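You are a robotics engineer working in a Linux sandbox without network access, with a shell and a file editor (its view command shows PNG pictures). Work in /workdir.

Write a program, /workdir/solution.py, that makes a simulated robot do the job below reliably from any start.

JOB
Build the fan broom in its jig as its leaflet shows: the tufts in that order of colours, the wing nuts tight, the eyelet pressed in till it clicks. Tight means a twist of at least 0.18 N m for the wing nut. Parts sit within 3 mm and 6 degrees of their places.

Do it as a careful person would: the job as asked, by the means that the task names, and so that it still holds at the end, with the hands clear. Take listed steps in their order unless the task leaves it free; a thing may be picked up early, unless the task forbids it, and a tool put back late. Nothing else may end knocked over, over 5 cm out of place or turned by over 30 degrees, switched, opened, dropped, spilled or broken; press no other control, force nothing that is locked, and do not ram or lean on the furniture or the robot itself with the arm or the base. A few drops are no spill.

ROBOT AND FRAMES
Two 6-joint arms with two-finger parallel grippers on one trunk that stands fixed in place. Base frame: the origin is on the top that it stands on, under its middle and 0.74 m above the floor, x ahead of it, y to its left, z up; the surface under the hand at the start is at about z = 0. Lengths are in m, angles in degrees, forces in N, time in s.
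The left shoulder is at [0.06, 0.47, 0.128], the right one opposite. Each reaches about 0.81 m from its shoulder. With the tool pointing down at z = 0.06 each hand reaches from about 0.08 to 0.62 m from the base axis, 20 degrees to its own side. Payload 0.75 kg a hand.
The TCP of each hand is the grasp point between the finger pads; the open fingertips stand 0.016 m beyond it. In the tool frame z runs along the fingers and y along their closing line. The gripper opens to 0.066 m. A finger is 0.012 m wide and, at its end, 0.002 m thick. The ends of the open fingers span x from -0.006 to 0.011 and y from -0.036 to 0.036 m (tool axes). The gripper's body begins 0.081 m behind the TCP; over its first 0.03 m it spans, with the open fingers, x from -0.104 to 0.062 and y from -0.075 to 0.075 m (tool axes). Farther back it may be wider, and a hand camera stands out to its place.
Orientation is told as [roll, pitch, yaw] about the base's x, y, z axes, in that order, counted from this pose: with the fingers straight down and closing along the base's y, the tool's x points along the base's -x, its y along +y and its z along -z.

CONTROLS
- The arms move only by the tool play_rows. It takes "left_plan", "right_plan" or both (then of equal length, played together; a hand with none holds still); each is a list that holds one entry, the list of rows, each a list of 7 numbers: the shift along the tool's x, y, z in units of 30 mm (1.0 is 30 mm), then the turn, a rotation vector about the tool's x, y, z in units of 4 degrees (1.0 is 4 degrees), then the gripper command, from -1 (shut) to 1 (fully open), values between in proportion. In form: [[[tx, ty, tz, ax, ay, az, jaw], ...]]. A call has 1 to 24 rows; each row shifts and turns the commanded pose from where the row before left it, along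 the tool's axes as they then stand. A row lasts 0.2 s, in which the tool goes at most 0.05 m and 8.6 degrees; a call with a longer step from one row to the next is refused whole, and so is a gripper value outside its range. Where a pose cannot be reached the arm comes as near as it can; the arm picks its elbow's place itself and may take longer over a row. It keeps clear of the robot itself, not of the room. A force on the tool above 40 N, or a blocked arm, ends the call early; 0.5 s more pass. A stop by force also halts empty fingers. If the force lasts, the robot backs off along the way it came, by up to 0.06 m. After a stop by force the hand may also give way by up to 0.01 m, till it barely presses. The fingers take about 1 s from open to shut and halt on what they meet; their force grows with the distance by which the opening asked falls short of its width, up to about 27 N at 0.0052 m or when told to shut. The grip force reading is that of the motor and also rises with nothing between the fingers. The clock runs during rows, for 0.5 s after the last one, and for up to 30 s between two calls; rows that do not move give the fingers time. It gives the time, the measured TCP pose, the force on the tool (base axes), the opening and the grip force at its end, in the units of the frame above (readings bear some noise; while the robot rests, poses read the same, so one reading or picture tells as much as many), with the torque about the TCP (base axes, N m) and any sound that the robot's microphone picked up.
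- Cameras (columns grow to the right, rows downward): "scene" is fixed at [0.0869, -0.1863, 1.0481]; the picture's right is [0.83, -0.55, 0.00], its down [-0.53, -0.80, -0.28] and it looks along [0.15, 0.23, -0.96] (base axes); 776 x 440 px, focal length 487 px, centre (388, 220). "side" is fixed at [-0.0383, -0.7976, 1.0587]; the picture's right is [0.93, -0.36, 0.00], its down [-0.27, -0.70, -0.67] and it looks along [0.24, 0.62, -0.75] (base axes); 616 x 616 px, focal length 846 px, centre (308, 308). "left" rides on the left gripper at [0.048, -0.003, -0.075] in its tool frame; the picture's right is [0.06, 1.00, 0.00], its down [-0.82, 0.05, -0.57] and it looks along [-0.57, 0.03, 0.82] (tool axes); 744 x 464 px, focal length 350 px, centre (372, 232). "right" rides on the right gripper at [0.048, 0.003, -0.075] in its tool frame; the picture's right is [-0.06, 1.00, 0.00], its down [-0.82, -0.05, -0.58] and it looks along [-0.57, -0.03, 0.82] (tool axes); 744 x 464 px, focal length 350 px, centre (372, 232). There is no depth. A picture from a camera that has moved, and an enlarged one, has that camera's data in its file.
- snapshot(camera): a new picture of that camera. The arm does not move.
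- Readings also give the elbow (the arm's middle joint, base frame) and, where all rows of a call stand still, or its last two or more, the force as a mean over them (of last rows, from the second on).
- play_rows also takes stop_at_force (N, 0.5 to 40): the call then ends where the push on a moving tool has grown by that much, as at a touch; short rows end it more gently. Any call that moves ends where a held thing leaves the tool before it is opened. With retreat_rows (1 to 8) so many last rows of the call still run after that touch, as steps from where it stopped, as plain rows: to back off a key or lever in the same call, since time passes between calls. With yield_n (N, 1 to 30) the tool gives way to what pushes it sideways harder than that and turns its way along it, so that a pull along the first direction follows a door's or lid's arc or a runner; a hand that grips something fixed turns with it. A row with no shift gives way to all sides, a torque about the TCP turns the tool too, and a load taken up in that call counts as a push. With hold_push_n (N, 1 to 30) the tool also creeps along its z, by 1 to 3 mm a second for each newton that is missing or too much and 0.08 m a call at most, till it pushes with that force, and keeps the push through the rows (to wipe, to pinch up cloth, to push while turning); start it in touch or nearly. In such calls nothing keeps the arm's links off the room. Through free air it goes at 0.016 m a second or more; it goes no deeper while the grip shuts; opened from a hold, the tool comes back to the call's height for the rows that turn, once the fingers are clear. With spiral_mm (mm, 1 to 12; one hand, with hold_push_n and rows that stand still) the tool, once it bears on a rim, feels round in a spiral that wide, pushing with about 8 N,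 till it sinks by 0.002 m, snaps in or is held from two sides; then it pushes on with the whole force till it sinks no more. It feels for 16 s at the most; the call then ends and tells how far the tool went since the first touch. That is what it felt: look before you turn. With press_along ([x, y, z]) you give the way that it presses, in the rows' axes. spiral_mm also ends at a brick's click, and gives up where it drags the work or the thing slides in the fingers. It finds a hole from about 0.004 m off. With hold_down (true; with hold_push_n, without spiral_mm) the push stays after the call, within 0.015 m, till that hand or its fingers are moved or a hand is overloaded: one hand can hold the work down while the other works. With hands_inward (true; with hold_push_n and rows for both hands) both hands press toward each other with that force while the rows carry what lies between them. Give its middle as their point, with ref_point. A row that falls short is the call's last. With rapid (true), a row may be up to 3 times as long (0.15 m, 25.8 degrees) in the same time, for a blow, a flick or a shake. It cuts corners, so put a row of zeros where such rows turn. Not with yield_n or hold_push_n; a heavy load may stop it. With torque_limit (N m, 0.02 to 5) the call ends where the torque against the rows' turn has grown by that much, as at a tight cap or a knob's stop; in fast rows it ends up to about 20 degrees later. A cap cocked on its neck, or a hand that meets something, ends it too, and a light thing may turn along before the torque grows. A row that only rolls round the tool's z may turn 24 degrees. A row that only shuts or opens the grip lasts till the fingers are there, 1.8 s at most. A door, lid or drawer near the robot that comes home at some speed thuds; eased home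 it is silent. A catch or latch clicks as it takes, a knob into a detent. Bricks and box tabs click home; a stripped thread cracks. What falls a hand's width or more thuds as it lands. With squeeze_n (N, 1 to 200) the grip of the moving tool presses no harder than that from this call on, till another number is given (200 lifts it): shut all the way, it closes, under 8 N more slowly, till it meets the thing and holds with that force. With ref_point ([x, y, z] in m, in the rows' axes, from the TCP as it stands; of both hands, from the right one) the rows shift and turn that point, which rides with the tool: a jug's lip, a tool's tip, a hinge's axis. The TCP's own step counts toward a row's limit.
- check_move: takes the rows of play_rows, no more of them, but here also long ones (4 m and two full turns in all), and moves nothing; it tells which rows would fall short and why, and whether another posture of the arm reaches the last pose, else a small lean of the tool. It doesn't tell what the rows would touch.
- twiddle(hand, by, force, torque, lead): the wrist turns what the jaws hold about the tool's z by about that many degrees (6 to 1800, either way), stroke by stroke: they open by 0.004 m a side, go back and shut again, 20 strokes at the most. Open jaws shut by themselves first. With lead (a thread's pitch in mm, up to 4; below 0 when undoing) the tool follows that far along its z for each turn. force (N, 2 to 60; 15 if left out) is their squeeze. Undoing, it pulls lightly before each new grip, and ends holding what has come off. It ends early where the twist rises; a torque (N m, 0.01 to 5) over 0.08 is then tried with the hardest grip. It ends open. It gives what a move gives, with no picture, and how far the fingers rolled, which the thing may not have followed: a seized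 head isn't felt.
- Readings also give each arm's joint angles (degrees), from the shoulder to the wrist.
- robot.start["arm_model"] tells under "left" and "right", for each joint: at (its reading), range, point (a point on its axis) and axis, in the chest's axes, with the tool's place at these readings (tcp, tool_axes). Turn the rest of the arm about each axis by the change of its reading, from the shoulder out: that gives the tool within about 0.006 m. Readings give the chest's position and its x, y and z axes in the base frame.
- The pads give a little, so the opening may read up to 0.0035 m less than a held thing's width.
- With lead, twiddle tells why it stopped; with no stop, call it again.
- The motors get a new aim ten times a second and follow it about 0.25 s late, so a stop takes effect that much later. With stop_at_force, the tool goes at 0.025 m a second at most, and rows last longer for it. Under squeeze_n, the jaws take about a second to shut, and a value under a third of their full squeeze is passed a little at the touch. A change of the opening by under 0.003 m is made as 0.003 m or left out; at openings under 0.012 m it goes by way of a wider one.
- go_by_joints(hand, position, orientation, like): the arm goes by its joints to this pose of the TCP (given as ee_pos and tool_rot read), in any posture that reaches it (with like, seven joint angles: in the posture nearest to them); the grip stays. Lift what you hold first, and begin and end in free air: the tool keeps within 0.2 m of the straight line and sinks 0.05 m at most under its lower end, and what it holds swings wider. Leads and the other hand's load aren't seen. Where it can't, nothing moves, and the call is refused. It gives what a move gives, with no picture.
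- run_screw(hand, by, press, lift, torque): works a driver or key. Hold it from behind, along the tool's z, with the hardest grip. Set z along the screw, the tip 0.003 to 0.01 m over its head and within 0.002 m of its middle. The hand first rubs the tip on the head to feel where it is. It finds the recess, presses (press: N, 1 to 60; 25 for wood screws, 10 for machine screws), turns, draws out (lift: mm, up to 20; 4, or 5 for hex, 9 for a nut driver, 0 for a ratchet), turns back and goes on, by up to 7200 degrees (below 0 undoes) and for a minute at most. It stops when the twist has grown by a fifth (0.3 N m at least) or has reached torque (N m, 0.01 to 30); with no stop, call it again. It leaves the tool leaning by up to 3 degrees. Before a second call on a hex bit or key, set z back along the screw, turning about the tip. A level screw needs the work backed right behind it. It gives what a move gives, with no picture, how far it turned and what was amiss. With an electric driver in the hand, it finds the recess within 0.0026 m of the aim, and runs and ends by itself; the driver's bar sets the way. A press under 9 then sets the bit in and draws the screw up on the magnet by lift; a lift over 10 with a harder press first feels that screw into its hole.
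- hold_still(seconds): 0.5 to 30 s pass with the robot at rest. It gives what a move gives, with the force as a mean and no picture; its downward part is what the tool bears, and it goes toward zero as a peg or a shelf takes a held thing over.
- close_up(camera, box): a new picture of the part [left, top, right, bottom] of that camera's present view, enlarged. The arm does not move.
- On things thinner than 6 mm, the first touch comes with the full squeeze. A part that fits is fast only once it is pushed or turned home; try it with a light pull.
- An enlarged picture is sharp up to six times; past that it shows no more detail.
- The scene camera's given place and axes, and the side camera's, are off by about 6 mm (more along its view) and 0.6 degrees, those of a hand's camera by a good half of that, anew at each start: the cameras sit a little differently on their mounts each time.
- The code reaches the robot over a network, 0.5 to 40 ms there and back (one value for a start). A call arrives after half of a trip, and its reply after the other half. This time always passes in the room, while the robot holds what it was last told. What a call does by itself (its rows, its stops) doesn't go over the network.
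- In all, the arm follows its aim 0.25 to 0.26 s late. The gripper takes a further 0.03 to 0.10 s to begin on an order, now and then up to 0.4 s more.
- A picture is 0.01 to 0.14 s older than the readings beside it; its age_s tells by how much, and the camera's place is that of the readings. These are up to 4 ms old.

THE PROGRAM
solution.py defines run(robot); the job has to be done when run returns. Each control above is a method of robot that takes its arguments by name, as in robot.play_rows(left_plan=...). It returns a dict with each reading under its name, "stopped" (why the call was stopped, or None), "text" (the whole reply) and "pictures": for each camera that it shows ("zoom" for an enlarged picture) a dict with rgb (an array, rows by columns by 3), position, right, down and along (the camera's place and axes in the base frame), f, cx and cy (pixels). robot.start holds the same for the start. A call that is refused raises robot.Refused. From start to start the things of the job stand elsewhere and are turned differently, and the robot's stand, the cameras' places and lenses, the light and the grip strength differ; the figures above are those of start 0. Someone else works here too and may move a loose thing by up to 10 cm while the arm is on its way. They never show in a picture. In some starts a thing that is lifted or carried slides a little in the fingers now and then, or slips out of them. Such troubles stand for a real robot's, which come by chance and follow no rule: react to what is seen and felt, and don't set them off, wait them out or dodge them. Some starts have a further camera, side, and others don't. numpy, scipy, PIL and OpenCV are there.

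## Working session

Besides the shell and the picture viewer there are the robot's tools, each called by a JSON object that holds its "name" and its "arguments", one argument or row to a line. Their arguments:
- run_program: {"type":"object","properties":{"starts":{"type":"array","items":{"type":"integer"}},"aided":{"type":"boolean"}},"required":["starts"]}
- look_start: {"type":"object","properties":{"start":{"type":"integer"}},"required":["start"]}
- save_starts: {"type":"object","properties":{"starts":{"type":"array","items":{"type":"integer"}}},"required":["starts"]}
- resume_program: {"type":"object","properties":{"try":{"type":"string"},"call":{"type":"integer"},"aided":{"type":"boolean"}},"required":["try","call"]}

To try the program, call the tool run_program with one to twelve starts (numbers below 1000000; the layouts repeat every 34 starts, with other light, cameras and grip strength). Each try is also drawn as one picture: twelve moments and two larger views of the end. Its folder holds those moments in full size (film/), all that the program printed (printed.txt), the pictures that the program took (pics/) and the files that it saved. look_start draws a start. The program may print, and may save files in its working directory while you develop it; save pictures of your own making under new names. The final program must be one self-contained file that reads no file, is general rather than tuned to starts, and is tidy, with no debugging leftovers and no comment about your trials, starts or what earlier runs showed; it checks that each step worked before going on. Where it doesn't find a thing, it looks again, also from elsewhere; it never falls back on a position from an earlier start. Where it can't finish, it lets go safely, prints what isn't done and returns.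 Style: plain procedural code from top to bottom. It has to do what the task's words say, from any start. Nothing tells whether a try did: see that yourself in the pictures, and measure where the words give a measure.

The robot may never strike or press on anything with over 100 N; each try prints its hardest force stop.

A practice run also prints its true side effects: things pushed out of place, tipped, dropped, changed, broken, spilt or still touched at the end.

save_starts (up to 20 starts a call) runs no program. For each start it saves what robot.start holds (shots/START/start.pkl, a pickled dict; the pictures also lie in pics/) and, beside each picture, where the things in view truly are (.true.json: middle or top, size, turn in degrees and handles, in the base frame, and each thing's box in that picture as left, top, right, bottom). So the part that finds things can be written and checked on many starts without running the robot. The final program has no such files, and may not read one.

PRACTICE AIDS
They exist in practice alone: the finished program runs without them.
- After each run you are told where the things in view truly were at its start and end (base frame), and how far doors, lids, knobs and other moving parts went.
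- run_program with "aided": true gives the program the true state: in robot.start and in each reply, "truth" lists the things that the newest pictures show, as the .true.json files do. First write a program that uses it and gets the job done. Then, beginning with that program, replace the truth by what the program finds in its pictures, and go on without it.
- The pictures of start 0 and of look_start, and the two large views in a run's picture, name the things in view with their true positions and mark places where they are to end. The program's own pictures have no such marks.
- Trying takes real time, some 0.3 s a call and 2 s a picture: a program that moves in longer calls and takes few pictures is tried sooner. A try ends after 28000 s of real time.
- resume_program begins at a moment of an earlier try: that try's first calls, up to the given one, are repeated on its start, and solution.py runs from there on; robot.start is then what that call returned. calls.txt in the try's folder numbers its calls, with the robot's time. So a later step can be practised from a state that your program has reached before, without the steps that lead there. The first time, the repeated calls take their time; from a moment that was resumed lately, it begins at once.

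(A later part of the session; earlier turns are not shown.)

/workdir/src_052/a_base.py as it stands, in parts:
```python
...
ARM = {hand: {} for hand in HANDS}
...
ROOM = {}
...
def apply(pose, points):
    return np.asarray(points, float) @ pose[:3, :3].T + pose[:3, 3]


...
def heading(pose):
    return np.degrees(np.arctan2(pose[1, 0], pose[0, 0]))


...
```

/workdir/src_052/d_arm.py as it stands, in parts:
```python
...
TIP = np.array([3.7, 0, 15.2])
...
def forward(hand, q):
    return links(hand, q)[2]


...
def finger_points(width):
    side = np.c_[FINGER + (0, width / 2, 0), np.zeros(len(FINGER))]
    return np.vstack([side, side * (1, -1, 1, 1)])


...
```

```bash
cd /workdir; grep -E "stray_tufts|WATCH \[\(3|push_in|loosen|tighten T|=====|check_seat" runs/052_start129/log.txt | cut -c1-210 | awk '/t5[0-9][0-9] /||/t[6-9][0-9][0-9] /||/t1[0-5][0-9][0-9] /' | head -70
```

```text
[634 t540 p115] check_seat True [-1.8  0.1  0.1 -0.   0.1 -2.9] [([442, 4, 27], -127.0, 0, [0.02, 0.034])]
[646 t553 p119] stray_tufts [-0.2, 0.3, -0.2, -0.2, inf, 0.3, inf, -1.2, -0.2, -1.2, -0.7, -1.2, inf, 0.8]
[646 t553 p119] plan ===== clamp ([491, -379, 4], 75, 0) right seat w56/66 lean 0,0 cost 0
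[703 t613 p129] check_seat True [ 0.3  0.5  0.2  0.2 -0.3  0.1] [([335, -54, 39], -90.0, 0, [0.034, 0.043])]
[721 t634 p135] stray_tufts [-0.7, -0.2, -0.2, -1.2, -0.7, -0.7, inf, -0.7, -0.2, -0.7, -1.2, -0.7, inf, 1.3, -0.7, -0.2, -0.7, inf, -0.7, inf, 0.8]
[721 t634 p135] plan ===== washer ([462, -209, 13], 0, 0) right seat w22/34 lean 0,0 cost 0
[768 t676 p145] check_seat True [ 2.1  0.4  1.1  0.2 -0.3 -0.2] [([418, -64, 44], -22.0, 0, [0.043, 0.046])]
[786 t698 p151] stray_tufts [-0.7, -0.2, -0.2, -0.7, -0.7, -0.7, inf, -1.2, -0.2, -0.7, -1.2, -0.7, inf, 1.3, -0.7, -0.2, -0.7, inf, -1.2, inf, 0.8] cpu 2.3
[786 t698 p151] plan ===== washer ([460, -313, 13], 0, 0) right seat w22/34 lean 0,0 cost 0 cpu 2.1
[835 t741 p161] check_seat True [-0.4 -0.2  1.5  0.1 -0.   0.6] [([336, -57, 44], -120.0, 0, [0.043, 0.046])]
[853 t760 p167] stray_tufts [-0.7, -0.2, -0.2, -0.7, -0.7, -0.7, inf, -0.7, -0.2, -0.7, -1.2, -0.7, inf, 1.3, -0.7, -0.2, -0.7, inf, -0.7, inf, 1.3] cpu 2.4
[853 t760 p167] plan ===== washer ([460, -258, 13], 1, 0) right seat w22/34 lean 0,0 cost 0
[902 t804 p177] check_seat True [ 1.  -1.6  1.4  0.2  0.1 -0.1] [([252, -65, 44], -149.0, 0, [0.043, 0.046])]
[920 t823 p183] stray_tufts [-1.7, -1.7, -1.2, -2.2, -1.2, -1.7, inf, -1.7, -1.2, -1.2, -2.2, -1.2, inf, 0.8, -0.7, 0.3, -0.7, inf, -1.2, inf, 0.8] cpu 2.1
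[920 t823 p183] plan ===== nut ([248, -310, 7], 79, 90) right rest [ 530. -512.] w36/50 lean 29,50 cost 0 cpu 3.5
[952 t869 p187] plan ===== nut ([255, -311, 8], 79, 89) right rest [ 350. -512.] w36/50 lean 29,49 cost 0 cpu 4.6
[956 t876 p188] plan ===== nut ([254, -309, 7], 91, 90) right rest [ 410. -452.] w36/50 lean 29,50 cost 0 cpu 8.0
[975 t906 p190] plan ===== nut ([253, -309, 7], 91, 90) right rest [ 350. -512.] w36/50 lean 40,40 cost 0 cpu 6.0
[986 t920 p191] plan ===== nut ([244, -301, 7], 142, 90) right rest [ 410. -452.] w36/50 lean 29,50 cost 0 cpu 6.6
[1017 t964 p196] plan ===== nut ([408, -454, 10], 138, 0) right seat w14/28 lean 4,4 cost 0
[1063 t1012 p206] check_seat True [-0.6  0.3  1.5  0.  -0.2  0.2] [([418, -65, 61], -150.0, 0, [0.051, 0.071])]
[1081 t1033 p212] stray_tufts [-1.2, -0.7, -0.7, -1.2, -0.7, -0.7, inf, -0.7, -0.2, -0.7, -1.2, -0.7, inf, 1.3, -0.7, -0.2, -0.7, inf, -0.7, inf, 0.8] cpu 2.9
[1111 t1088 p214] WATCH [(3, [0, 2], 'r1.6'), ('broom', [1, 0], -90.0)] ['play_rows', 'roll', 'tighten']
[1180 t1213 p214] WATCH [(3, [0, 4], 'r3.2'), (2, [1, 3], 'r3.1'), ('clamp', [1, 2], -90.0), ('broom', [1, 1], -90.0)] ['play_rows', 'roll', 'tighten']
[1200 t1236 p214] WATCH [(3, [1, 4], 'r3.8'), ('clamp', [2, 2], -91.0), ('broom', [0, 1], -91.0)] ['play_rows', 'roll', 'feels_tight']
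[1216 t1251 p214] WATCH [(3, [1, 3], 'r3.0'), (2, [2, 2], 'r2.6')] ['play_rows', 'roll', 'feels_tight']
[1227 t1260 p216] tighten True cpu 4.3
[1245 t1282 p222] stray_tufts [-0.2, -0.2, 0.3, -0.7, 0.3, -0.7, inf, -0.7, -0.7, -0.2, -1.2, 0.3, inf, 2.8, -0.2, 0.3, 0.3, inf, 0.3, inf, 2.8] ASTRAY [(6, np.float64(3.2))]
[1259 t1300 p224] WATCH [(1, [1, 1], 'r1.2'), ('clamp', [2, 1], -91.0), ('broom', [0, 0], -91.0)] ['play_rows', 'roll', 'loosen']
[1263 t1307 p224] WATCH [(3, [-2, 4], 'r2.1'), (2, [-2, 2], 'r1.0'), (1, [-2, 1], 'r0.6'), (0, [-3, 1], 'r1.0'), (-1, [-2, -1], 'r-0.6'), (-2, [-2, -1], 'r-0.1'), (-3, [-3, -2], 'r0.1'), ('clamp', [0, 0], -90.0
[1268 t1312 p224] loosen ([420, -64, 56], 150, 0) [([417, -64, 55], -110.0, 0, [0.045, 0.065])]
[1273 t1324 p224] WATCH [(3, [-1, 3], 'r1.8', 'tilt1')] ['play_rows', 'play', 'glide']
[1278 t1328 p224] push_in 3.2 w 65.5
[1296 t1348 p230] stray_tufts [0.3, 0.3, 0.8, -0.2, 0.8, -0.2, inf, -0.2, -0.2, 0.3, -0.7, -0.2, inf, 2.3, -0.2, -0.2, 0.8, inf, 0.8, inf, 3.3] ASTRAY [(6, np.float64(2.7))] cpu 2.9
[1304 t1360 p230] push_in 2.7 w 65.5
[1322 t1380 p236] stray_tufts [0.3, 0.3, 0.8, -0.2, 0.8, -0.2, inf, -0.2, -0.2, 0.3, -0.7, 0.3, inf, 2.8, 0.3, 0.3, 0.8, inf, 0.8, inf, 3.3] ASTRAY [(6, np.float64(3.2))] cpu 3.1
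[1330 t1393 p236] push_in 3.2 w 65.5
[1348 t1414 p242] stray_tufts [0.3, 0.3, 0.8, -0.2, inf, -0.2, inf, -0.2, -0.2, 0.3, -0.7, 0.3, inf, 2.3, 0.3, 0.3, 0.8, inf, 0.8, inf, 3.3] ASTRAY [(6, np.float64(2.7))] cpu 3.5
[1352 t1423 p242] WATCH [(3, [0, 1], 'r0.8')] ['play_rows', 'play', 'glide']
[1357 t1427 p242] push_in 2.7 w 65.5
[1375 t1449 p248] stray_tufts [0.3, 0.3, 0.3, -0.2, inf, -0.2, inf, -0.2, 0.3, 0.3, -0.7, 0.3, inf, 2.8, 0.3, 0.3, 0.8, inf, 0.8, inf, 2.8] cpu 4.9
[1388 t1472 p250] WATCH [(3, [0, 3], 'r2.4'), (2, [-1, 4], 'r3.2'), ('clamp', [0, 1], -90.0), ('broom', [0, 1], -90.0)] ['play_rows', 'roll', 'tighten']
[1395 t1483 p250] WATCH [(3, [1, 2], 'r2.2', 'tilt1'), (2, [0, 4], 'r3.7'), ('clamp', [0, 2], -90.0), ('broom', [0, 1], -90.0)] ['resync', 'play_rows', 'roll']
[1396 t1484 p250] WATCH [(3, [2, 3], 'r3.6'), (-3, [-1, 1], 'r1.4'), ('clamp', [1, 3], -90.0), ('broom', [0, 2], -90.0)] ['play_rows', 'roll', 'feels_tight']
[1400 t1488 p250] WATCH [(3, [3, 2], 'r3.4', 'tilt1'), (2, [1, 4], 'r4.1'), (1, [1, 3], 'r3.1'), (0, [0, 2], 'r2.0'), (-2, [0, 2], 'r1.8'), ('clamp', [1, 3], -91.0), ('broom', [0, 2], -91.0)] ['play_rows', 'rol
[1411 t1498 p252] tighten True cpu 5.1
[1429 t1521 p258] stray_tufts [-1.2, -1.2, 0.3, -1.2, 0.3, -1.2, inf, -1.2, -1.2, -0.2, -1.2, 0.3, inf, 2.8, -0.7, -0.7, -0.2, -0.7, 0.3, inf, 2.3] cpu 3.3
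[1434 t1521 p258] plan ===== nut ([59, -227, 7], 132, 90) right rest [ 350. -512.] w36/50 lean 34,45 cost 0 cpu 6.9
[1465 t1562 p263] plan ===== nut ([351, -511, 10], 40, 0) right seat w14/28 lean 0,0 cost 0
```

```bash
cd /workdir/dev; COLS=2 RAW=1 S=1 python3 show.py 052 129 227 229 208 247; cat > /tmp/a.py <<'E'
import pickle
d='/workdir/runs/052_start129'
C=pickle.load(open(d+'/calls.pkl','rb')); A,R,CAM,P=pickle.load(open(d+'/state.pkl','rb'))
ARM.update(A); ROOM.update(R)
print('jig',R['jig'][:3,3].round(1),round(heading(R['jig']),1))
for i,c in enumerate(C):
    if 'push_in' in c[6][:6] and 'slide' in c[6] and c[3]:
        h=c[3][0]; pose=forward(h,c[2][h][0]+A[h]['offsets'])
        fr=inv(R['jig']@P[6]['seat']); q=apply(fr@pose,finger_points(0)[:,:3]); lo=q[q[:,2]<7]
        print(' ',i,h,'tip',apply(fr@pose,TIP).round(1),'ymin',lo[:,1].min().round(1),'zaxis',(fr@pose)[:3,2].round(2),np.round(c[5][h][:3]),'cmd',apply(fr@forward(h,c[2][h][1]+A[h]['offsets']),TIP).round(1))
E
./py < /tmp/a.py
```

```text
jig [ 336.2 -137.3    0. ] -0.3
  1272 left tip [ -0.3 180.   -4.2] ymin 172.7 zaxis [ 0.28  0.   -0.96] [ 2. -1.  4.] cmd [  2.3 181.8   0.5]
  1273 left tip [  1.7 177.4  -4.3] ymin 170.0 zaxis [ 0.28  0.01 -0.96] [-8. 11.  1.] cmd [  4.3 167.2   4.4]
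  1274 left tip [ -0.  180.5  -6.4] ymin 171.8 zaxis [ 0.28 -0.   -0.96] [ 13. -12.  -2.] cmd [  5.  181.3  17.8]
  1298 left tip [  0.8 180.9  -5.6] ymin 173.6 zaxis [ 0.28  0.   -0.96] [ 1. -1.  4.] cmd [  2.2 180.    0.5]
  1299 left tip [  1.2 178.1  -5.9] ymin 170.7 zaxis [ 0.28  0.01 -0.96] [-3.  6. -1.] cmd [  4.4 165.2   5.3]
  1300 left tip [  0.1 179.2  -6.4] ymin 170.4 zaxis [ 0.27  0.   -0.96] [ 5. -5. -5.] cmd [  4.8 180.8  17.7]
  1324 left tip [  1.1 180.6  -4.8] ymin 173.3 zaxis [ 0.27  0.   -0.96] [ 2. -0.  3.] cmd [  2.2 179.7   0.5]
  1325 left tip [  0.5 176.9  -3.5] ymin 169.5 zaxis [ 0.27  0.01 -0.96] [-1.  4.  0.] cmd [  4.4 163.2   8.5]
  1326 left tip [  1.9 180.8  -4.4] ymin 173.6 zaxis [ 0.28 -0.   -0.96] [ 10. -10.  -2.] cmd [  5.  181.3  17.8]
  1350 left tip [ -0.5 180.1  -3.1] ymin 174.2 zaxis [ 0.27  0.   -0.96] [ 1. -1.  4.] cmd [  2.2 179.6   0.5]
  1352 left tip [  1.9 177.7  -5.7] ymin 170.2 zaxis [ 0.28  0.01 -0.96] [4. 1. 1.] cmd [  4.7 161.2   4.6]
  1353 left tip [ -0.1 178.3  -5.1] ymin 171.1 zaxis [ 0.28 -0.   -0.96] [ 12. -12.  -2.] cmd [  5.  180.8  17.8]
```

View /workdir/viz/show.png

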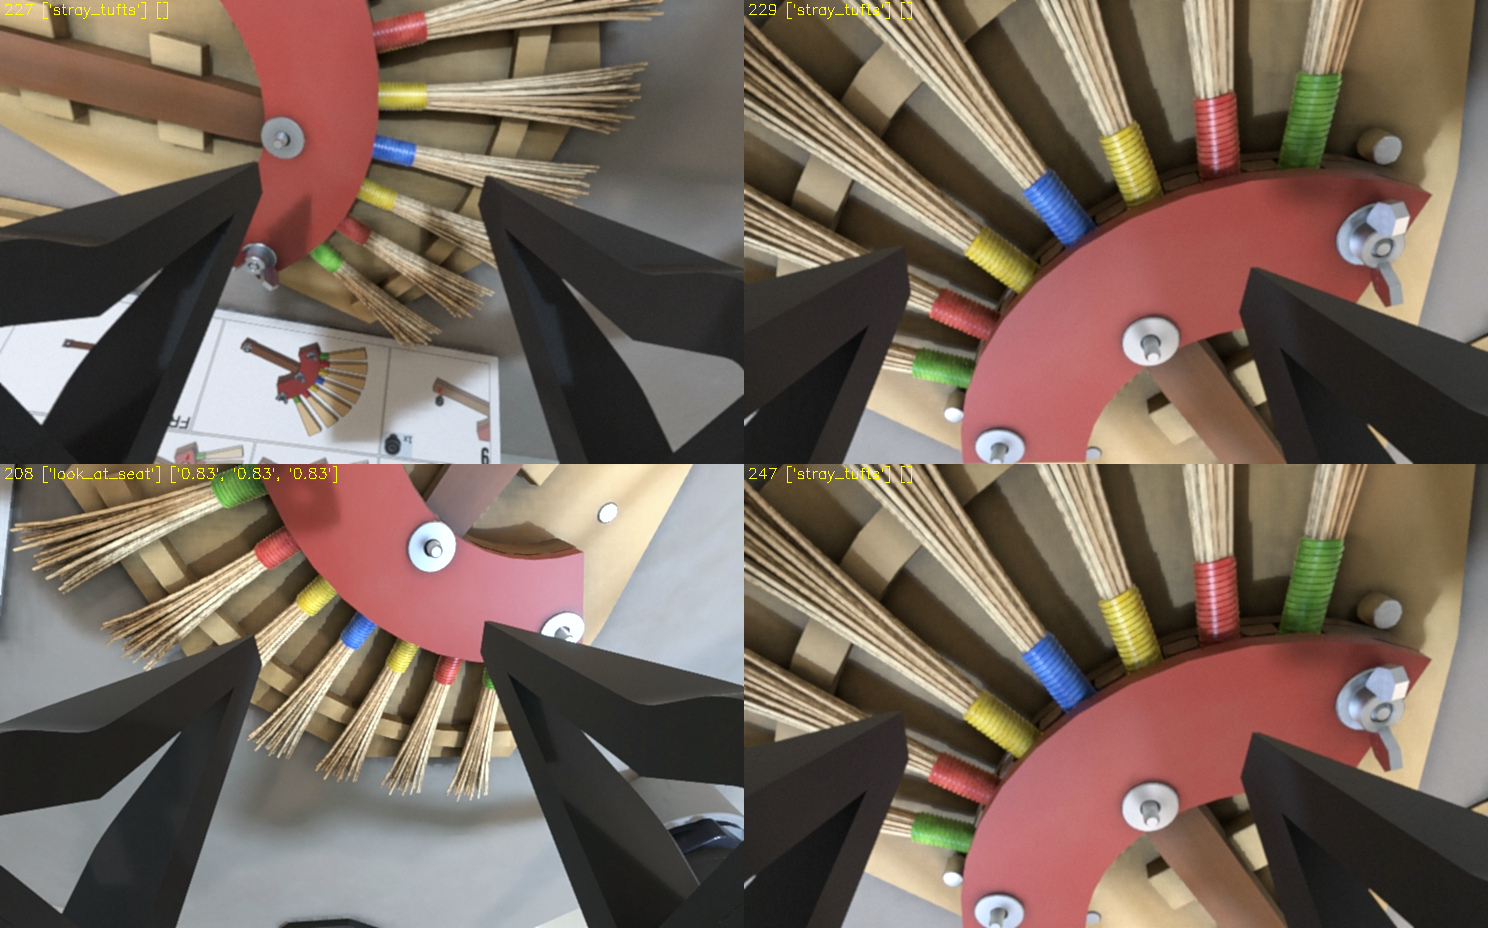

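```bash
cd /workdir; grep -n -E "p(1[6-9][0-9]|2[0-3][0-9])\]" runs/052_start102/log.txt | grep -v -E "sink|lower|look_at_seat|recognise|WATCH" | cut -c1-230 | sed -n '4,70p'
```

```text
401:[899 t665 p163] try_seat True (-0.2, 0)
403:[906 t671 p165]   fit find_in_seat washer 0.89 144 [ 0.4  0.2  1.3 -0.2  0.1  0.3]
404:[906 t671 p165] check_seat True [ 0.2 -0.   1.3  0.2  0.1  0.3] [([335, 43, 44], 10.0, 0, [0.043, 0.046])]
407:[918 t684 p169] stray_tufts [-0.7, -0.2, -0.2, -0.7, -0.7, -0.7, inf, -0.7, -0.2, -0.2, -0.7, -0.7, -0.7, -0.7]
408:[918 t684 p169] plan ===== washer ([459, -201, 13], 0, 0) right seat w22/34 lean 0,0 cost 0
410:[922 t690 p170]   fit find_again washer 0.68 65 [-0.5 -1.   0.8  0.4 -0.5 -0.4]
411:[922 t690 p170] find_again ([458, -202, 13], -30, 0)
412:[925 t693 p171]   fit pick washer 0.88 185 [-0.2 -0.4  1.5  0.3 -0.1 -0.2]
413:[925 t693 p171]   fit pick washer 0.90 188 [-0.2 -0.4  1.5  0.3 -0.1 -0.4]
414:[933 t701 p171] STOP stopped in row 3 (right hand): the held thing left the tool; the commanded pose is now the measured one ['play_rows', 'play', 'glide']
415:[934 t701 p171] look_in_hand TROUBLE the washer slipped out of the fingers
416:[934 t701 p171] check_hold TROUBLE the washer slipped out of the fingers
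417:[934 t701 p171] pick TROUBLE the washer slipped out of the fingers
418:[934 t701 p171] bring TROUBLE the washer slipped out of the fingers
419:[955 t717 p180] scan right missing ['washer']
421:[975 t728 p189] scan right missing []
422:[975 t728 p189] search True [('washer', ([441, -192, 13], -6, 0))] cpu 2.2
423:[983 t742 p191] fit_both [ 441. -192.   13.] -> [ 442. -194.    4.] 0.60
424:[983 t742 p191] fit_both [ 442. -193.    1.] -> [ 442. -194.    4.] 0.60
425:[983 t742 p191] fit_both [ 444. -197.   13.] -> [ 442. -194.    4.] 0.67
426:[983 t742 p191] fit_both [ 444. -201.   24.] -> [ 445. -200.   21.] 0.38
427:[983 t742 p191] fit_both [ 445. -204.   35.] -> [ 445. -204.   34.] 0.32
428:[983 t742 p191] fit_both [ 446. -208.   46.] -> [ 446. -208.   46.] 0.18
429:[983 t742 p191] fit_both [ 442. -195.    1.] -> [ 442. -194.    4.] 0.61
430:[983 t742 p191] fit_both [ 439. -192.   13.] -> [ 444. -197.   -3.] 0.44
431:[983 t742 p191] fit_both [ 436. -189.   24.] -> [ 442. -194.    4.] 0.66
432:[983 t742 p191] fit_both [ 432. -186.   35.] -> [ 438. -190.   21.] 0.28
433:[983 t742 p191] fit_both [ 430. -183.   46.] -> [ 435. -188.   33.] 0.17
434:[983 t742 p191] inspect ([442, -194, 4], -1, 10) [ 0.16 -0.05  0.99] [('err', [-1, 3, 0], -102.0, 13)] cpu 3.7
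435:[983 t742 p191] plan ===== washer ([442, -194, 4], -1, 10) right seat w22/34 lean 5,7 cost 0
437:[988 t756 p192]   fit find_again washer 0.74 72 [-0.6 -0.5 -1.4  2.8 -1.   0.7]
438:[988 t756 p192] find_again ([442, -194, 2], 104, 10)
439:[988 t756 p192] pick False width 66.0
440:[988 t756 p192] plan ===== washer ([442, -194, 2], 104, 10) right seat w22/34 lean 5,15 cost 0
442:[992 t761 p193]   fit find_again washer 0.69 64 [ 0.1  0.2 -0.1  0.7  0.7 -1. ]
443:[992 t761 p193] find_again TROUBLE the washer was not where it had been seen
444:[992 t761 p193] pick TROUBLE the washer was not where it had been seen
445:[992 t761 p193] bring TROUBLE the washer was not where it had been seen
447:[1016 t777 p204] scan right missing []
448:[1016 t777 p204] search True [('washer', ([442, -194, 13], 4, 0))]
449:[1024 t786 p206] fit_both [ 442. -194.   13.] -> [ 442. -194.    4.] 0.62
450:[1024 t786 p206] fit_both [ 442. -193.    1.] -> [ 442. -194.    4.] 0.60
451:[1024 t786 p206] fit_both [ 444. -198.   13.] -> [ 442. -194.    4.] 0.57
452:[1024 t786 p206] fit_both [ 444. -201.   24.] -> [ 445. -202.   27.] 0.22
453:[1024 t786 p206] fit_both [ 445. -205.   35.] -> [ 445. -201.   26.] 0.24
454:[1024 t786 p206] fit_both [ 446. -209.   46.] -> [ 446. -209.   45.] 0.23
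455:[1024 t786 p206] fit_both [ 443. -195.    1.] -> [ 442. -194.    4.] 0.60
456:[1024 t786 p206] fit_both [ 438. -191.   13.] -> [ 444. -197.   -6.] 0.48
457:[1024 t786 p206] fit_both [ 436. -189.   24.] -> [ 440. -192.   12.] 0.32
458:[1024 t786 p206] fit_both [ 433. -186.   35.] -> [ 440. -192.   12.] 0.30
459:[1024 t786 p206] fit_both [ 430. -184.   46.] -> [ 433. -188.   38.] 0.14
460:[1024 t786 p206] inspect ([442, -194, 4], 3, 19) [ 0.33 -0.03  0.94] [('err', [-1, 3, 0], -102.0, 13)] cpu 3.4
461:[1024 t786 p206] plan ===== washer ([442, -194, 4], 3, 19) right seat w22/34 lean 7,15 cost 0
462:[1028 t795 p207]   fit find_again washer 0.77 74 [ 2.2 -0.7 -5.8  0.5  2.1  0.7]
463:[1028 t795 p207] find_again ([444, -195, -2], -73, 17)
464:[1028 t795 p207] pick False width 66.0
465:[1028 t795 p207] plan TROUBLE no plan ([444, -195, -2], -73, 17)
466:[1028 t795 p207] bring TROUBLE the washer lies where no hand can take it
468:[1052 t813 p218] scan right missing ['washer']
470:[1070 t824 p226] scan right missing ['washer']
472:[1082 t832 p231] scan right missing ['washer']
474:[1086 t836 p233] scan scene missing []
475:[1086 t836 p233] search True [('washer', ([443, -192, 13], 0, 0))] cpu 2.8
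476:[1094 t848 p235] fit_both [ 443. -192.   13.] -> [ 442. -194.    4.] 0.63
477:[1094 t848 p235] fit_both [ 442. -193.    1.] -> [ 442. -194.    4.] 0.62
478:[1094 t848 p235] fit_both [ 444. -198.   13.] -> [ 442. -197.   11.] 0.29
479:[1094 t848 p235] fit_both [ 445. -201.   24.] -> [ 446. -200.   25.] 0.35
```

```bash
cd /workdir/dev; COLS=3 RAW=1 S=0.7 python3 show.py 052 102 170 189 190 191 192 236; sed -n 15,125p ../src/b_models.py
```

```text
def prism(outline, bottom, top):
    return np.array([(x, y, z) for z in (bottom, top) for x, y in outline], float)


def circle(radius, middle=(0, 0), corners=16):
    return np.array([polar(radius, angle) for angle in np.arange(corners) * 360 / corners]) + middle


def block(x0, x1, y0, y1, bottom, top):
    return prism([(x0, y0), (x1, y0), (x1, y1), (x0, y1)], bottom, top)


def lathed(profile, middle=(0, 0), corners=16):
    """A round body from (radius, height) pairs."""
    return np.array([(x, y, z) for radius, z in profile for x, y in circle(radius, middle, corners)])


def arc(inner, outer, half, bottom, top, pieces):
    angles = np.linspace(-half, half, pieces + 1)
    return [prism([polar(inner, a), polar(outer, a), polar(outer, b), polar(inner, b)], bottom, top)
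            for a, b in zip(angles, angles[1:])]


def ring(inner, outer, bottom, top, chamfer):
    """A ring with chamfered rims, in convex pieces."""
    section = [point for r, s in ((inner, 1), (outer, -1)) for z, t in ((bottom, 1), (top, -1))
               for point in ((r + s * chamfer, z), (r, z + t * chamfer))]
    return [np.array([(*polar(r, angle + side), z) for r, z in section for side in (0, 15)]) for angle in range(0, 360, 15)]


def make_model(solids, spacing, backdrop=TABLE, rough=0.):
    """Faces and evenly spaced edge points of a list of convex (corners, material) solids with so rough a surface."""
    planes, points, tangents, owners = [], [], [], []
    for corners, material in solids:
        hull = ConvexHull(corners)
        planes.append(hull.equations[np.unique(hull.equations.round(3) + 0., axis=0, return_index=True)[1]])
        for face, neighbours in enumerate(hull.neighbors if material != UNSURE else []):
            for k, other in enumerate(neighbours):
                if other > face and hull.equations[face, :3] @ hull.equations[other, :3] < .9999:
                    start, end = corners[np.delete(hull.simplices[face], k)]
                    count = max(1, round(norm(end - start) / spacing))
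                    points += [start + (end - start) * (i + .5) / count for i in range(count)]
                    tangents += [(end - start) / norm(end - start)] * count
                    owners += [material] * count
    return dict(planes=np.vstack(planes).astype(np.float32), firsts=np.cumsum([0] + [len(p) for p in planes[:-1]]),
                materials=np.array([material for _, material in solids]), points=np.array(points),
                tangents=np.array(tangents), owners=np.array(owners), corners=np.vstack([corners for corners, _ in solids]),
                backdrop=backdrop, rough=rough)


def slot_wall(slot, side, radius):
    return apply(turn('z', -slot * SLOT_PITCH), [8.5 * side, np.sqrt(radius ** 2 - 8.5 ** 2), 0])[:2]


def stud_solid(foot, middle=(0, 0), corners=12):
    return lathed([(2.95, foot), (2.95, STUD_TOP - 1.5), (2, STUD_TOP)], middle, corners)


def jig_solids():
    stock = arc(73, SLOT_END, 54.2, 12, 33.5, 12) + arc(93.5, 130.1, 54.2, 12, 20, 12)
    stock += [block(-13, 13, -70, 76, 12, HANDLE_TOP), block(-15, 15, -100, -70, 12, HANDLE_TOP)]
    stock += [prism([slot_wall(k, 1, 93.5), slot_wall(k, 1, 129.4), slot_wall(k + 1, -1, 129.4),
                     slot_wall(k + 1, -1, 93.5)], 12, 32) for k in range(-3, 3)]
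    wood = [prism(PLATE, 0, 12), block(-14.8, 14.8, -110, -100.5, 12, 23.5)] + arc(200.5, 215.6, 43.1, 12, 20.4, 10)
    pins = []
    for side in (-1, 1):
        stock.append(prism([slot_wall(3 * side, side, 93.5), slot_wall(3 * side, side, 129.3), polar(130.1, 45 * side),
                            polar(130.1, 54.2 * side), polar(93.5, 54.2 * side)], 12, 33.5))
        wood += [block(14 * side, 27.8 * side, y - 12.3, y + 12.3, 12, 23.5) for y in (22.1, -47.9)]
        pins += [prism(circle(4.4, (x * side, y), 12), 12, top) for x, y, top in ((70.1, 19.8, 13), (102.7, 88.9, 24))]
    beside = [block(121, 129, -205, -35, 0, 12), block(113, 137, -205, -35, 0, 3), block(25, 65, -195, -155, 0, 18)]
    studs, hole = [stud_solid(FAN_TOP, stud) for stud in STUDS], [prism(circle(6.5, EYE_HOLE, 24), 13, HANDLE_TOP + .02)]
    groups = (stock, BROWN), (studs, STEEL), (hole, HOLE), (wood, WOOD), (pins, HUB), (beside, UNSURE)
    return [(solid, material) for group, material in groups for solid in group]


def tuft_solids(colour):
    """A tuft along y, from its butt at the origin."""
    along_y = turn('x', -90)
    straw = np.vstack([lathed([(6.5, 75)], corners=8), lathed([(1, 170)], corners=8) * (19, 7, 1)])
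    return [(apply(along_y, lathed([(6.8, 2.3), (6.8, 59.7)])), colour),
            (apply(along_y, lathed([(5.2, 0), (5.6, 75)])), DULL), (apply(along_y, straw), UNSURE)]


def clamp_solids():
    holes = [prism(circle(3.75, stud), -.02, 9.02) for stud in STUDS]
    return [(s, RED) for s in arc(73, 129, 54, 0, 9, 24)] + [(s, DULL) for s in holes]


def washer_solids():
    return [(s, STEEL) for s in ring(3.5, 11, 0, 2.6, .5)]


def nut_solids():
    wing = np.array([(x, y, z) for x, z in WING for y in (-1.75, 1.75)])
    return [(wing, STEEL), (wing * (-1, 1, 1), STEEL)] + [(s, HUB) for s in ring(3.35, 7, 0, 9.1, .5)]


def eyelet_solids():
    shank = [lathed([(5.1, 0), (6.4, 2.1), (6.4, 12)], corners=24)]
    return [(s, STEEL) for s in ring(4, 11.5, 12, 21, .5)] + [(s, HUB) for s in shank]
```

View /workdir/viz/show.png

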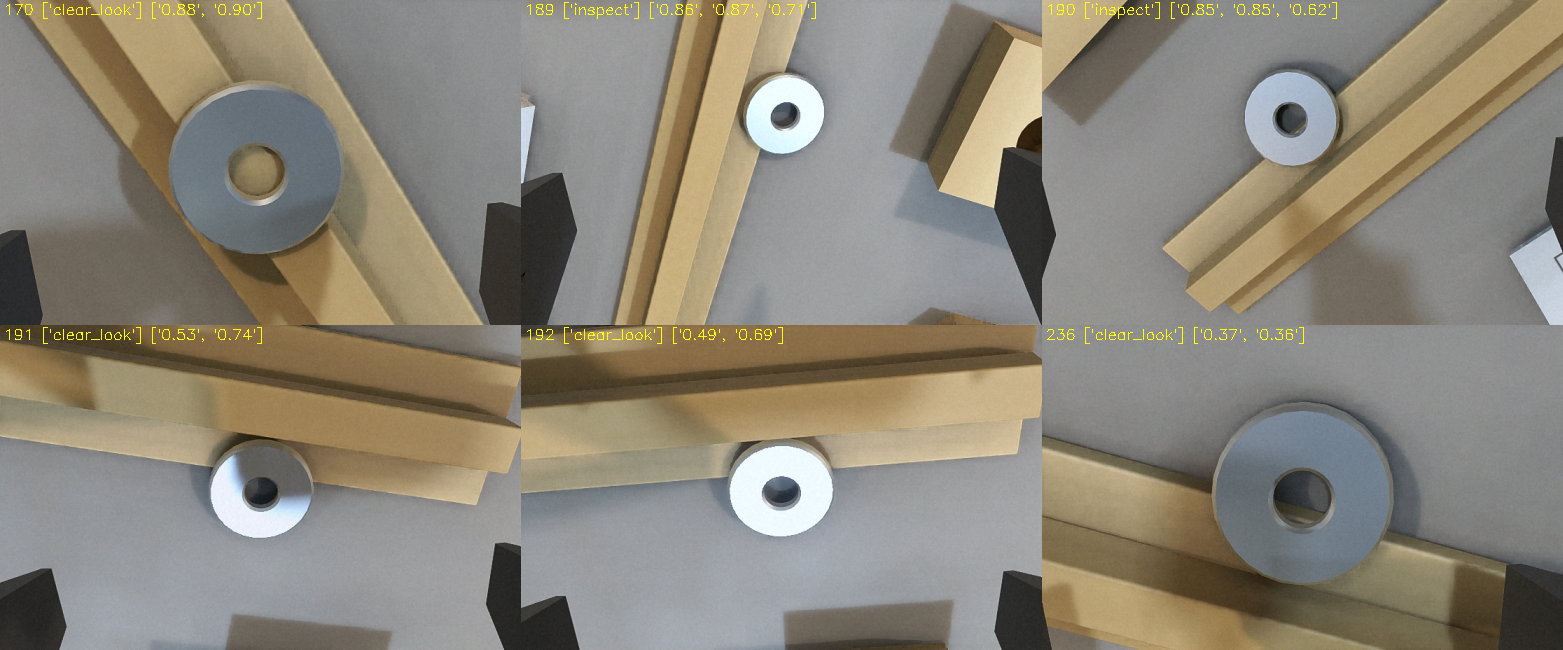

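```bash
cd /workdir/dev; COLS=2 S=1 python3 show.py 052 102 191 192 206 236; cat ../src/c_vision.py; tail -12 ../runs/052_start102/log.txt | cut -c1-200
```

```text
# ---------------------------------------------------------------- pictures and edge fitting

CREASED = (STEEL, HUB, WOOD, BROWN)
LOOSE = ((WOOD, HUB), (RED, DULL))


def given_pose(raw):
    """The camera's pose as the robot tells it."""
    pose = shift(*np.array(raw['position']) * 1000)
    pose[:3, :3] = Rotation.from_matrix(np.array([raw['right'], raw['down'], raw['along']]).T).as_matrix()
    return pose


def lens_of(camera, raw):
    """A picture's camera data, without its colours."""
    return dict(camera=camera, f=raw['f'], centre=np.array([raw['cx'], raw['cy']]),
                free=np.ones(np.shape(raw['rgb'])[:2], np.uint8))


def white_balance(raw):
    """The gains that make the plain surfaces in a picture grey."""
    rgb = np.asarray(raw['rgb'], np.float32)[::4, ::4].reshape(-1, 3)
    tint = tint_of(rgb)
    plain = tint[(np.abs(tint).max(1) < .25) & (rgb.min(1) > 60)]
    cast = np.median(plain, 0) if len(plain) > 500 else np.zeros(2)
    return np.exp([-cast[0], 0, cast[1]]).astype(np.float32)


def tint_of(rgb):
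    """Red against green and green against blue, which shade hardly changes."""
    return -np.diff(np.log(rgb + 12), axis=-1)


def project(pic, points, pose=np.eye(4)):
    seen = apply(inv(pic['pose']) @ pose, points)
    return pic['f'] * seen[..., :2] / np.maximum(seen[..., 2:], 1) + pic['centre'], seen[..., 2]


def sample(image, pixels, border=cv2.BORDER_REPLICATE):
    pixels = (pixels - .5).astype(np.float32)
    return cv2.remap(image, pixels[..., 0], pixels[..., 1], cv2.INTER_LINEAR, borderMode=border)


def is_framed(pic, pixels):
    return (pixels > 3).all(-1) & (pixels < np.subtract(pic['free'].shape[::-1], 3)).all(-1)


def in_view(pic, pixels):
    inside = is_framed(pic, pixels)
    u, v = np.moveaxis(np.where(inside[..., None], pixels, 0).astype(int), -1, 0)
    return inside & (pic['free'][v, u] > 0)


def top_view(pic, area, height, cell):
    """The level plane at this height over (x0, x1, y0, y1): colours, what is in view, and each cell's place."""
    x, y = np.meshgrid(np.arange(area[0], area[1], cell), np.arange(area[2], area[3], cell))
    places = np.stack([x, y, np.full(x.shape, height)], -1)
    pixels, depth = project(pic, places)
    seen = in_view(pic, pixels) & (depth > 20)
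    coarse = cell * pic['f'] / np.median(depth[seen]) if seen.any() else 1
    rgb = cv2.GaussianBlur(pic['rgb'], (0, 0), .4 * coarse) if coarse > 1.3 else pic['rgb']
    return sample(rgb, np.clip(pixels, -9, 9999)), seen, places


def first_hit(model, pic, pose, pixels):
    """Material, depth and surface normal of the model at these pixels."""
    camera, planes, breaks = inv(pose) @ pic['pose'], model['planes'], model['firsts'][1:]
    rays = np.float32(camera[:3, :3] @ np.c_[(pixels - pic['centre']) / pic['f'], np.ones(len(pixels))].T)
    heights = np.float32(planes @ camera[:, 3] + 1e-6)
    nearness = (planes[:, :3] / -heights[:, None]) @ rays
    hits = np.zeros((len(breaks) + 2, len(pixels)), np.float32)
    for hit, solid, front in zip(hits[1:], np.split(nearness, breaks), np.split(heights > 0, breaks)):
        if front.any():
            enter = solid[front].min(0)
            hit[:] = enter * (enter > solid[~front].max(0, initial=0))
    nearest, material = hits.max(0), np.r_[model['backdrop'], model['materials']][hits.argmax(0)]
    face = planes[(nearness == nearest).argmax(0), :3]
    return material, 1 / np.maximum(nearest, 1e-9), face * np.isin(material, CREASED)[:, None]


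def differ(first, second, crease):
    """Whether two hits lie on other materials, or on either side of a crease in metal."""
    return (first[0] != second[0]) | (norm(first[2] - second[2], axis=1) > crease)


def outline(model, pic, pose):
    """The numbers of the model's visible edge points, with their normals and steps of tint."""
    pixels, depth = project(pic, model['points'], pose)
    along = project(pic, model['points'] + .1 * model['tangents'], pose)[0] - pixels
    length = norm(along, axis=1)
    keep = np.flatnonzero((depth > 20) & in_view(pic, pixels) & (length * depth > .035 * pic['f']))
    normals = along[keep, ::-1] * (1, -1) / length[keep, None]
    if not len(keep):
        return keep, normals, normals
    crease = .7 if pic['f'] > 7 * depth[keep].mean() else .95
    before, after = (first_hit(model, pic, pose, pixels[keep] + normals * s) for s in (-.05, .05))
    good = differ(before, after, crease) & (before[0] != UNSURE) & (after[0] != UNSURE)
    good &= np.abs(np.minimum(before[1], after[1]) - depth[keep]) < 1.2
    for near, s in ((before, -2.5), (after, 2.5)):
        if good.any():
            beside = first_hit(model, pic, pose, (pixels[keep] + normals * s)[good])
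            good[good] = ~differ([a[good] for a in near], beside, crease)
    return keep[good], normals[good], (TINTS[after[0]] - TINTS[before[0]])[good]


def find_edges(pic, pixels, normals, steps, reach):
    """How far along each normal the picture has its edge, and whether it has one."""
    offsets = np.arange(-reach - 4, reach + 4.1, .5)
    line = pixels[:, None] + normals[:, None] * offsets[:, None]
    across = (normals[:, ::-1] * (1, -1))[:, None]
    profile = np.mean([sample(pic['rgb'], line + across * s) for s in (-1.5, -.5, .5, 1.5)], 0)
    slope = np.pad(norm(profile[:, 2:] - profile[:, :-2], axis=2), ((0, 0), (1, 1)))
    size = norm(steps, axis=1)
    colours = np.dstack([tint_of(profile), np.log(profile[..., 1] + 12)])
    summed = np.cumsum((colours * (steps / np.maximum(size, .01)[:, None] ** 2)[:, None]).sum(2), 1)
    j = np.arange(8, len(offsets) - 8)
    tinted = np.minimum((summed[:, j + 6] - summed[:, j + 1] - summed[:, j - 2] + summed[:, j - 7]) / 5, 1)
    plain = slope[:, j] / (slope[:, j] + 12)
    strength = np.where((size > .1)[:, None], tinted, plain)
    best = (strength * np.exp(-.5 * (offsets[j] / (.9 * reach)) ** 2)).argmax(1)
    rows = np.arange(len(best))[:, None]
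    found = strength[rows[:, 0], best] > .3
    peak = j[best] - 3 + slope[rows, j[best, None] + np.arange(-3, 4)].argmax(1)
    weights = slope[rows, peak[:, None] + np.arange(-2, 3)] ** 2
    return offsets[peak] + .5 * weights @ np.arange(-2, 3) / (weights.sum(1) + 1e-6), found


def fit_model(model, pic, guess, doubt, reaches, frame=None, edges=outline, play=()):
    """Move the model onto the picture's edges, held to the guess by its doubt along and about the frame's axes.

    With a play, and doubts for it, the jig's plate and the clamp may also move against the stock, each in x, y and yaw.
    Gives the pose, the share of the outline that fits, the number of fitting points, the spread left and the play.
    """
    frame = guess if frame is None else frame
    start, doubt, rest = np.r_[np.zeros(6), play], np.array(doubt, float), inv(frame) @ guess
    move, grain = start, max(1., model['rough'] * pic['f'] / norm(pic['pose'][:3, 3] - frame[:3, 3]))
    for reach in (max(3, int(reach / grain)) for reach in reaches):
        shown, normals, steps = edges(model, pic, frame @ twist(move[:6]) @ rest)

        def placed(vector):
            points = model['points'][shown]
            for materials, loose in zip(LOOSE, vector[6:].reshape(-1, 3)):
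                points = np.where(np.isin(model['owners'][shown, None], materials), apply(flat(*loose), points), points)
            return project(pic, points, frame @ twist(vector[:6]) @ rest)[0]

        pixels = placed(move)
        offsets, found = find_edges(pic, pixels, normals * grain, steps, reach) if len(shown) else (0, np.zeros(0, bool))
        if found.sum() < 8:
            return guess, 0., 0, doubt, play

        def misfit(vector):
            return (((placed(vector) - pixels) * normals).sum(1) / grain - offsets)[found]

        for k in range(6):
            error = misfit(move)
            slopes = np.array([(misfit(move + e * 1e-3) - error) * 1e3 for e in np.eye(len(move))]).T
            scale = max(.5, reach / 2 * .6 ** k)
            weights = 1 / (1 + (error / scale) ** 2) / (2 * scale) ** 2
            stiffness = slopes.T @ (slopes * weights[:, None]) + np.diag(doubt ** -2)
            move = move - np.linalg.solve(stiffness, slopes.T @ (weights * error) + (move - start) / doubt ** 2)
    fitting = int((np.abs(misfit(move)) < 1).sum())
    return frame @ twist(move[:6]) @ rest, fitting / len(shown), fitting, np.sqrt(np.diag(inv(stiffness))), move[6:]


def best_matches(layers, stencil, yaws):
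    """For each cell, the best correlation of the layers with the stencil of each yaw, and that yaw."""
    best, best_yaw = np.full(layers[0].shape, -np.inf, np.float32), np.zeros(layers[0].shape)
    for yaw in yaws:
        score = sum(cv2.filter2D(np.float32(layer), -1, np.float32(kernel), borderType=cv2.BORDER_CONSTANT)
                    for layer, kernel in zip(layers, stencil(yaw)))
        best_yaw[score > best] = yaw
        best = np.maximum(best, score)
    return best, best_yaw


def paint(solids, pose, radius, cell):
    """The footprint of convex solids in a square of cells about the origin."""
    half = int(radius / cell)
    image = np.zeros((2 * half + 1, 2 * half + 1), np.uint8)
    for corners in solids:
        cells = (apply(pose, corners)[:, :2] / cell + half) * 16
        cv2.fillConvexPoly(image, cv2.convexHull(cells.round().astype(np.int32)), 1, shift=4)
    return image.astype(np.float32)


def likeness(rgb, material, width=.11):
    return np.exp(-.5 * (norm(tint_of(rgb) - TINTS[material, :2], axis=-1) / width) ** 2)


def spot_jig(pic, area, yaws):
    """The jig's rough pose from its two wood colours, and how much of it matches."""
    rgb, seen, places = top_view(pic, area, 20, 4)
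    wood, brown = likeness(rgb, WOOD) * seen, likeness(rgb, BROWN) * seen
    stock = [corners for corners, material in jig_solids() if material == BROWN]
    plate = [prism(PLATE, 0, 1)]

    def stencil(yaw):
        pose = turn('z', yaw) @ shift(0, -80)
        inner, whole = paint(stock, pose, 230, 4), paint(plate, pose, 230, 4)
        around = cv2.dilate(whole, np.ones((13, 13))) - whole
        return (whole - 3 * inner - around) / whole.sum(), (3 * inner - .5 * whole - .5 * around) / whole.sum()

    score, yaw = best_matches((wood, brown), stencil, yaws)
    cell = np.unravel_index(score.argmax(), score.shape)
    return flat(*places[cell][:2], yaw[cell]) @ shift(0, -80), score[cell]


[1094 t848 p235] fit_both [ 433. -186.   35.] -> [ 440. -192.   13.] 0.26
[1094 t848 p235] fit_both [ 431. -184.   46.] -> [ 435. -187.   37.] 0.17
[1094 t848 p235] inspect ([442, -194, 4], 1, 19) [ 0.32 -0.03  0.95] [('err', [-1, 3, 0], -102.0, 13)] cpu 4.1
[1094 t848 p235] plan ===== washer ([442, -194, 4], 1, 19) right seat w22/34 lean 11,7 cost 0
[1098 t858 p236]   fit find_again washer 0.72 69 [ 0.8 -0.7 -2.5 -1.  -2.   1.9]
[1098 t858 p236] find_again ([443, -195, 1], -74, 21)
[1102 t860 p237]   fit pick washer 0.37 30 [-1.8 -0.1  2.8  0.2 -0.3 -0.9]
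[1102 t860 p237]   fit pick washer 0.36 29 [-2.  -0.1  3.1  0.2 -0.2 -0.9]
[1102 t860 p237] pick TROUBLE the washer was gone when the hand came down
[1102 t860 p237] bring TROUBLE the washer was gone when the hand came down
[1102 t860 p237] CAP TROUBLE capped
[1102 t860 p237] real 1556 s, in calls 1325 s
```

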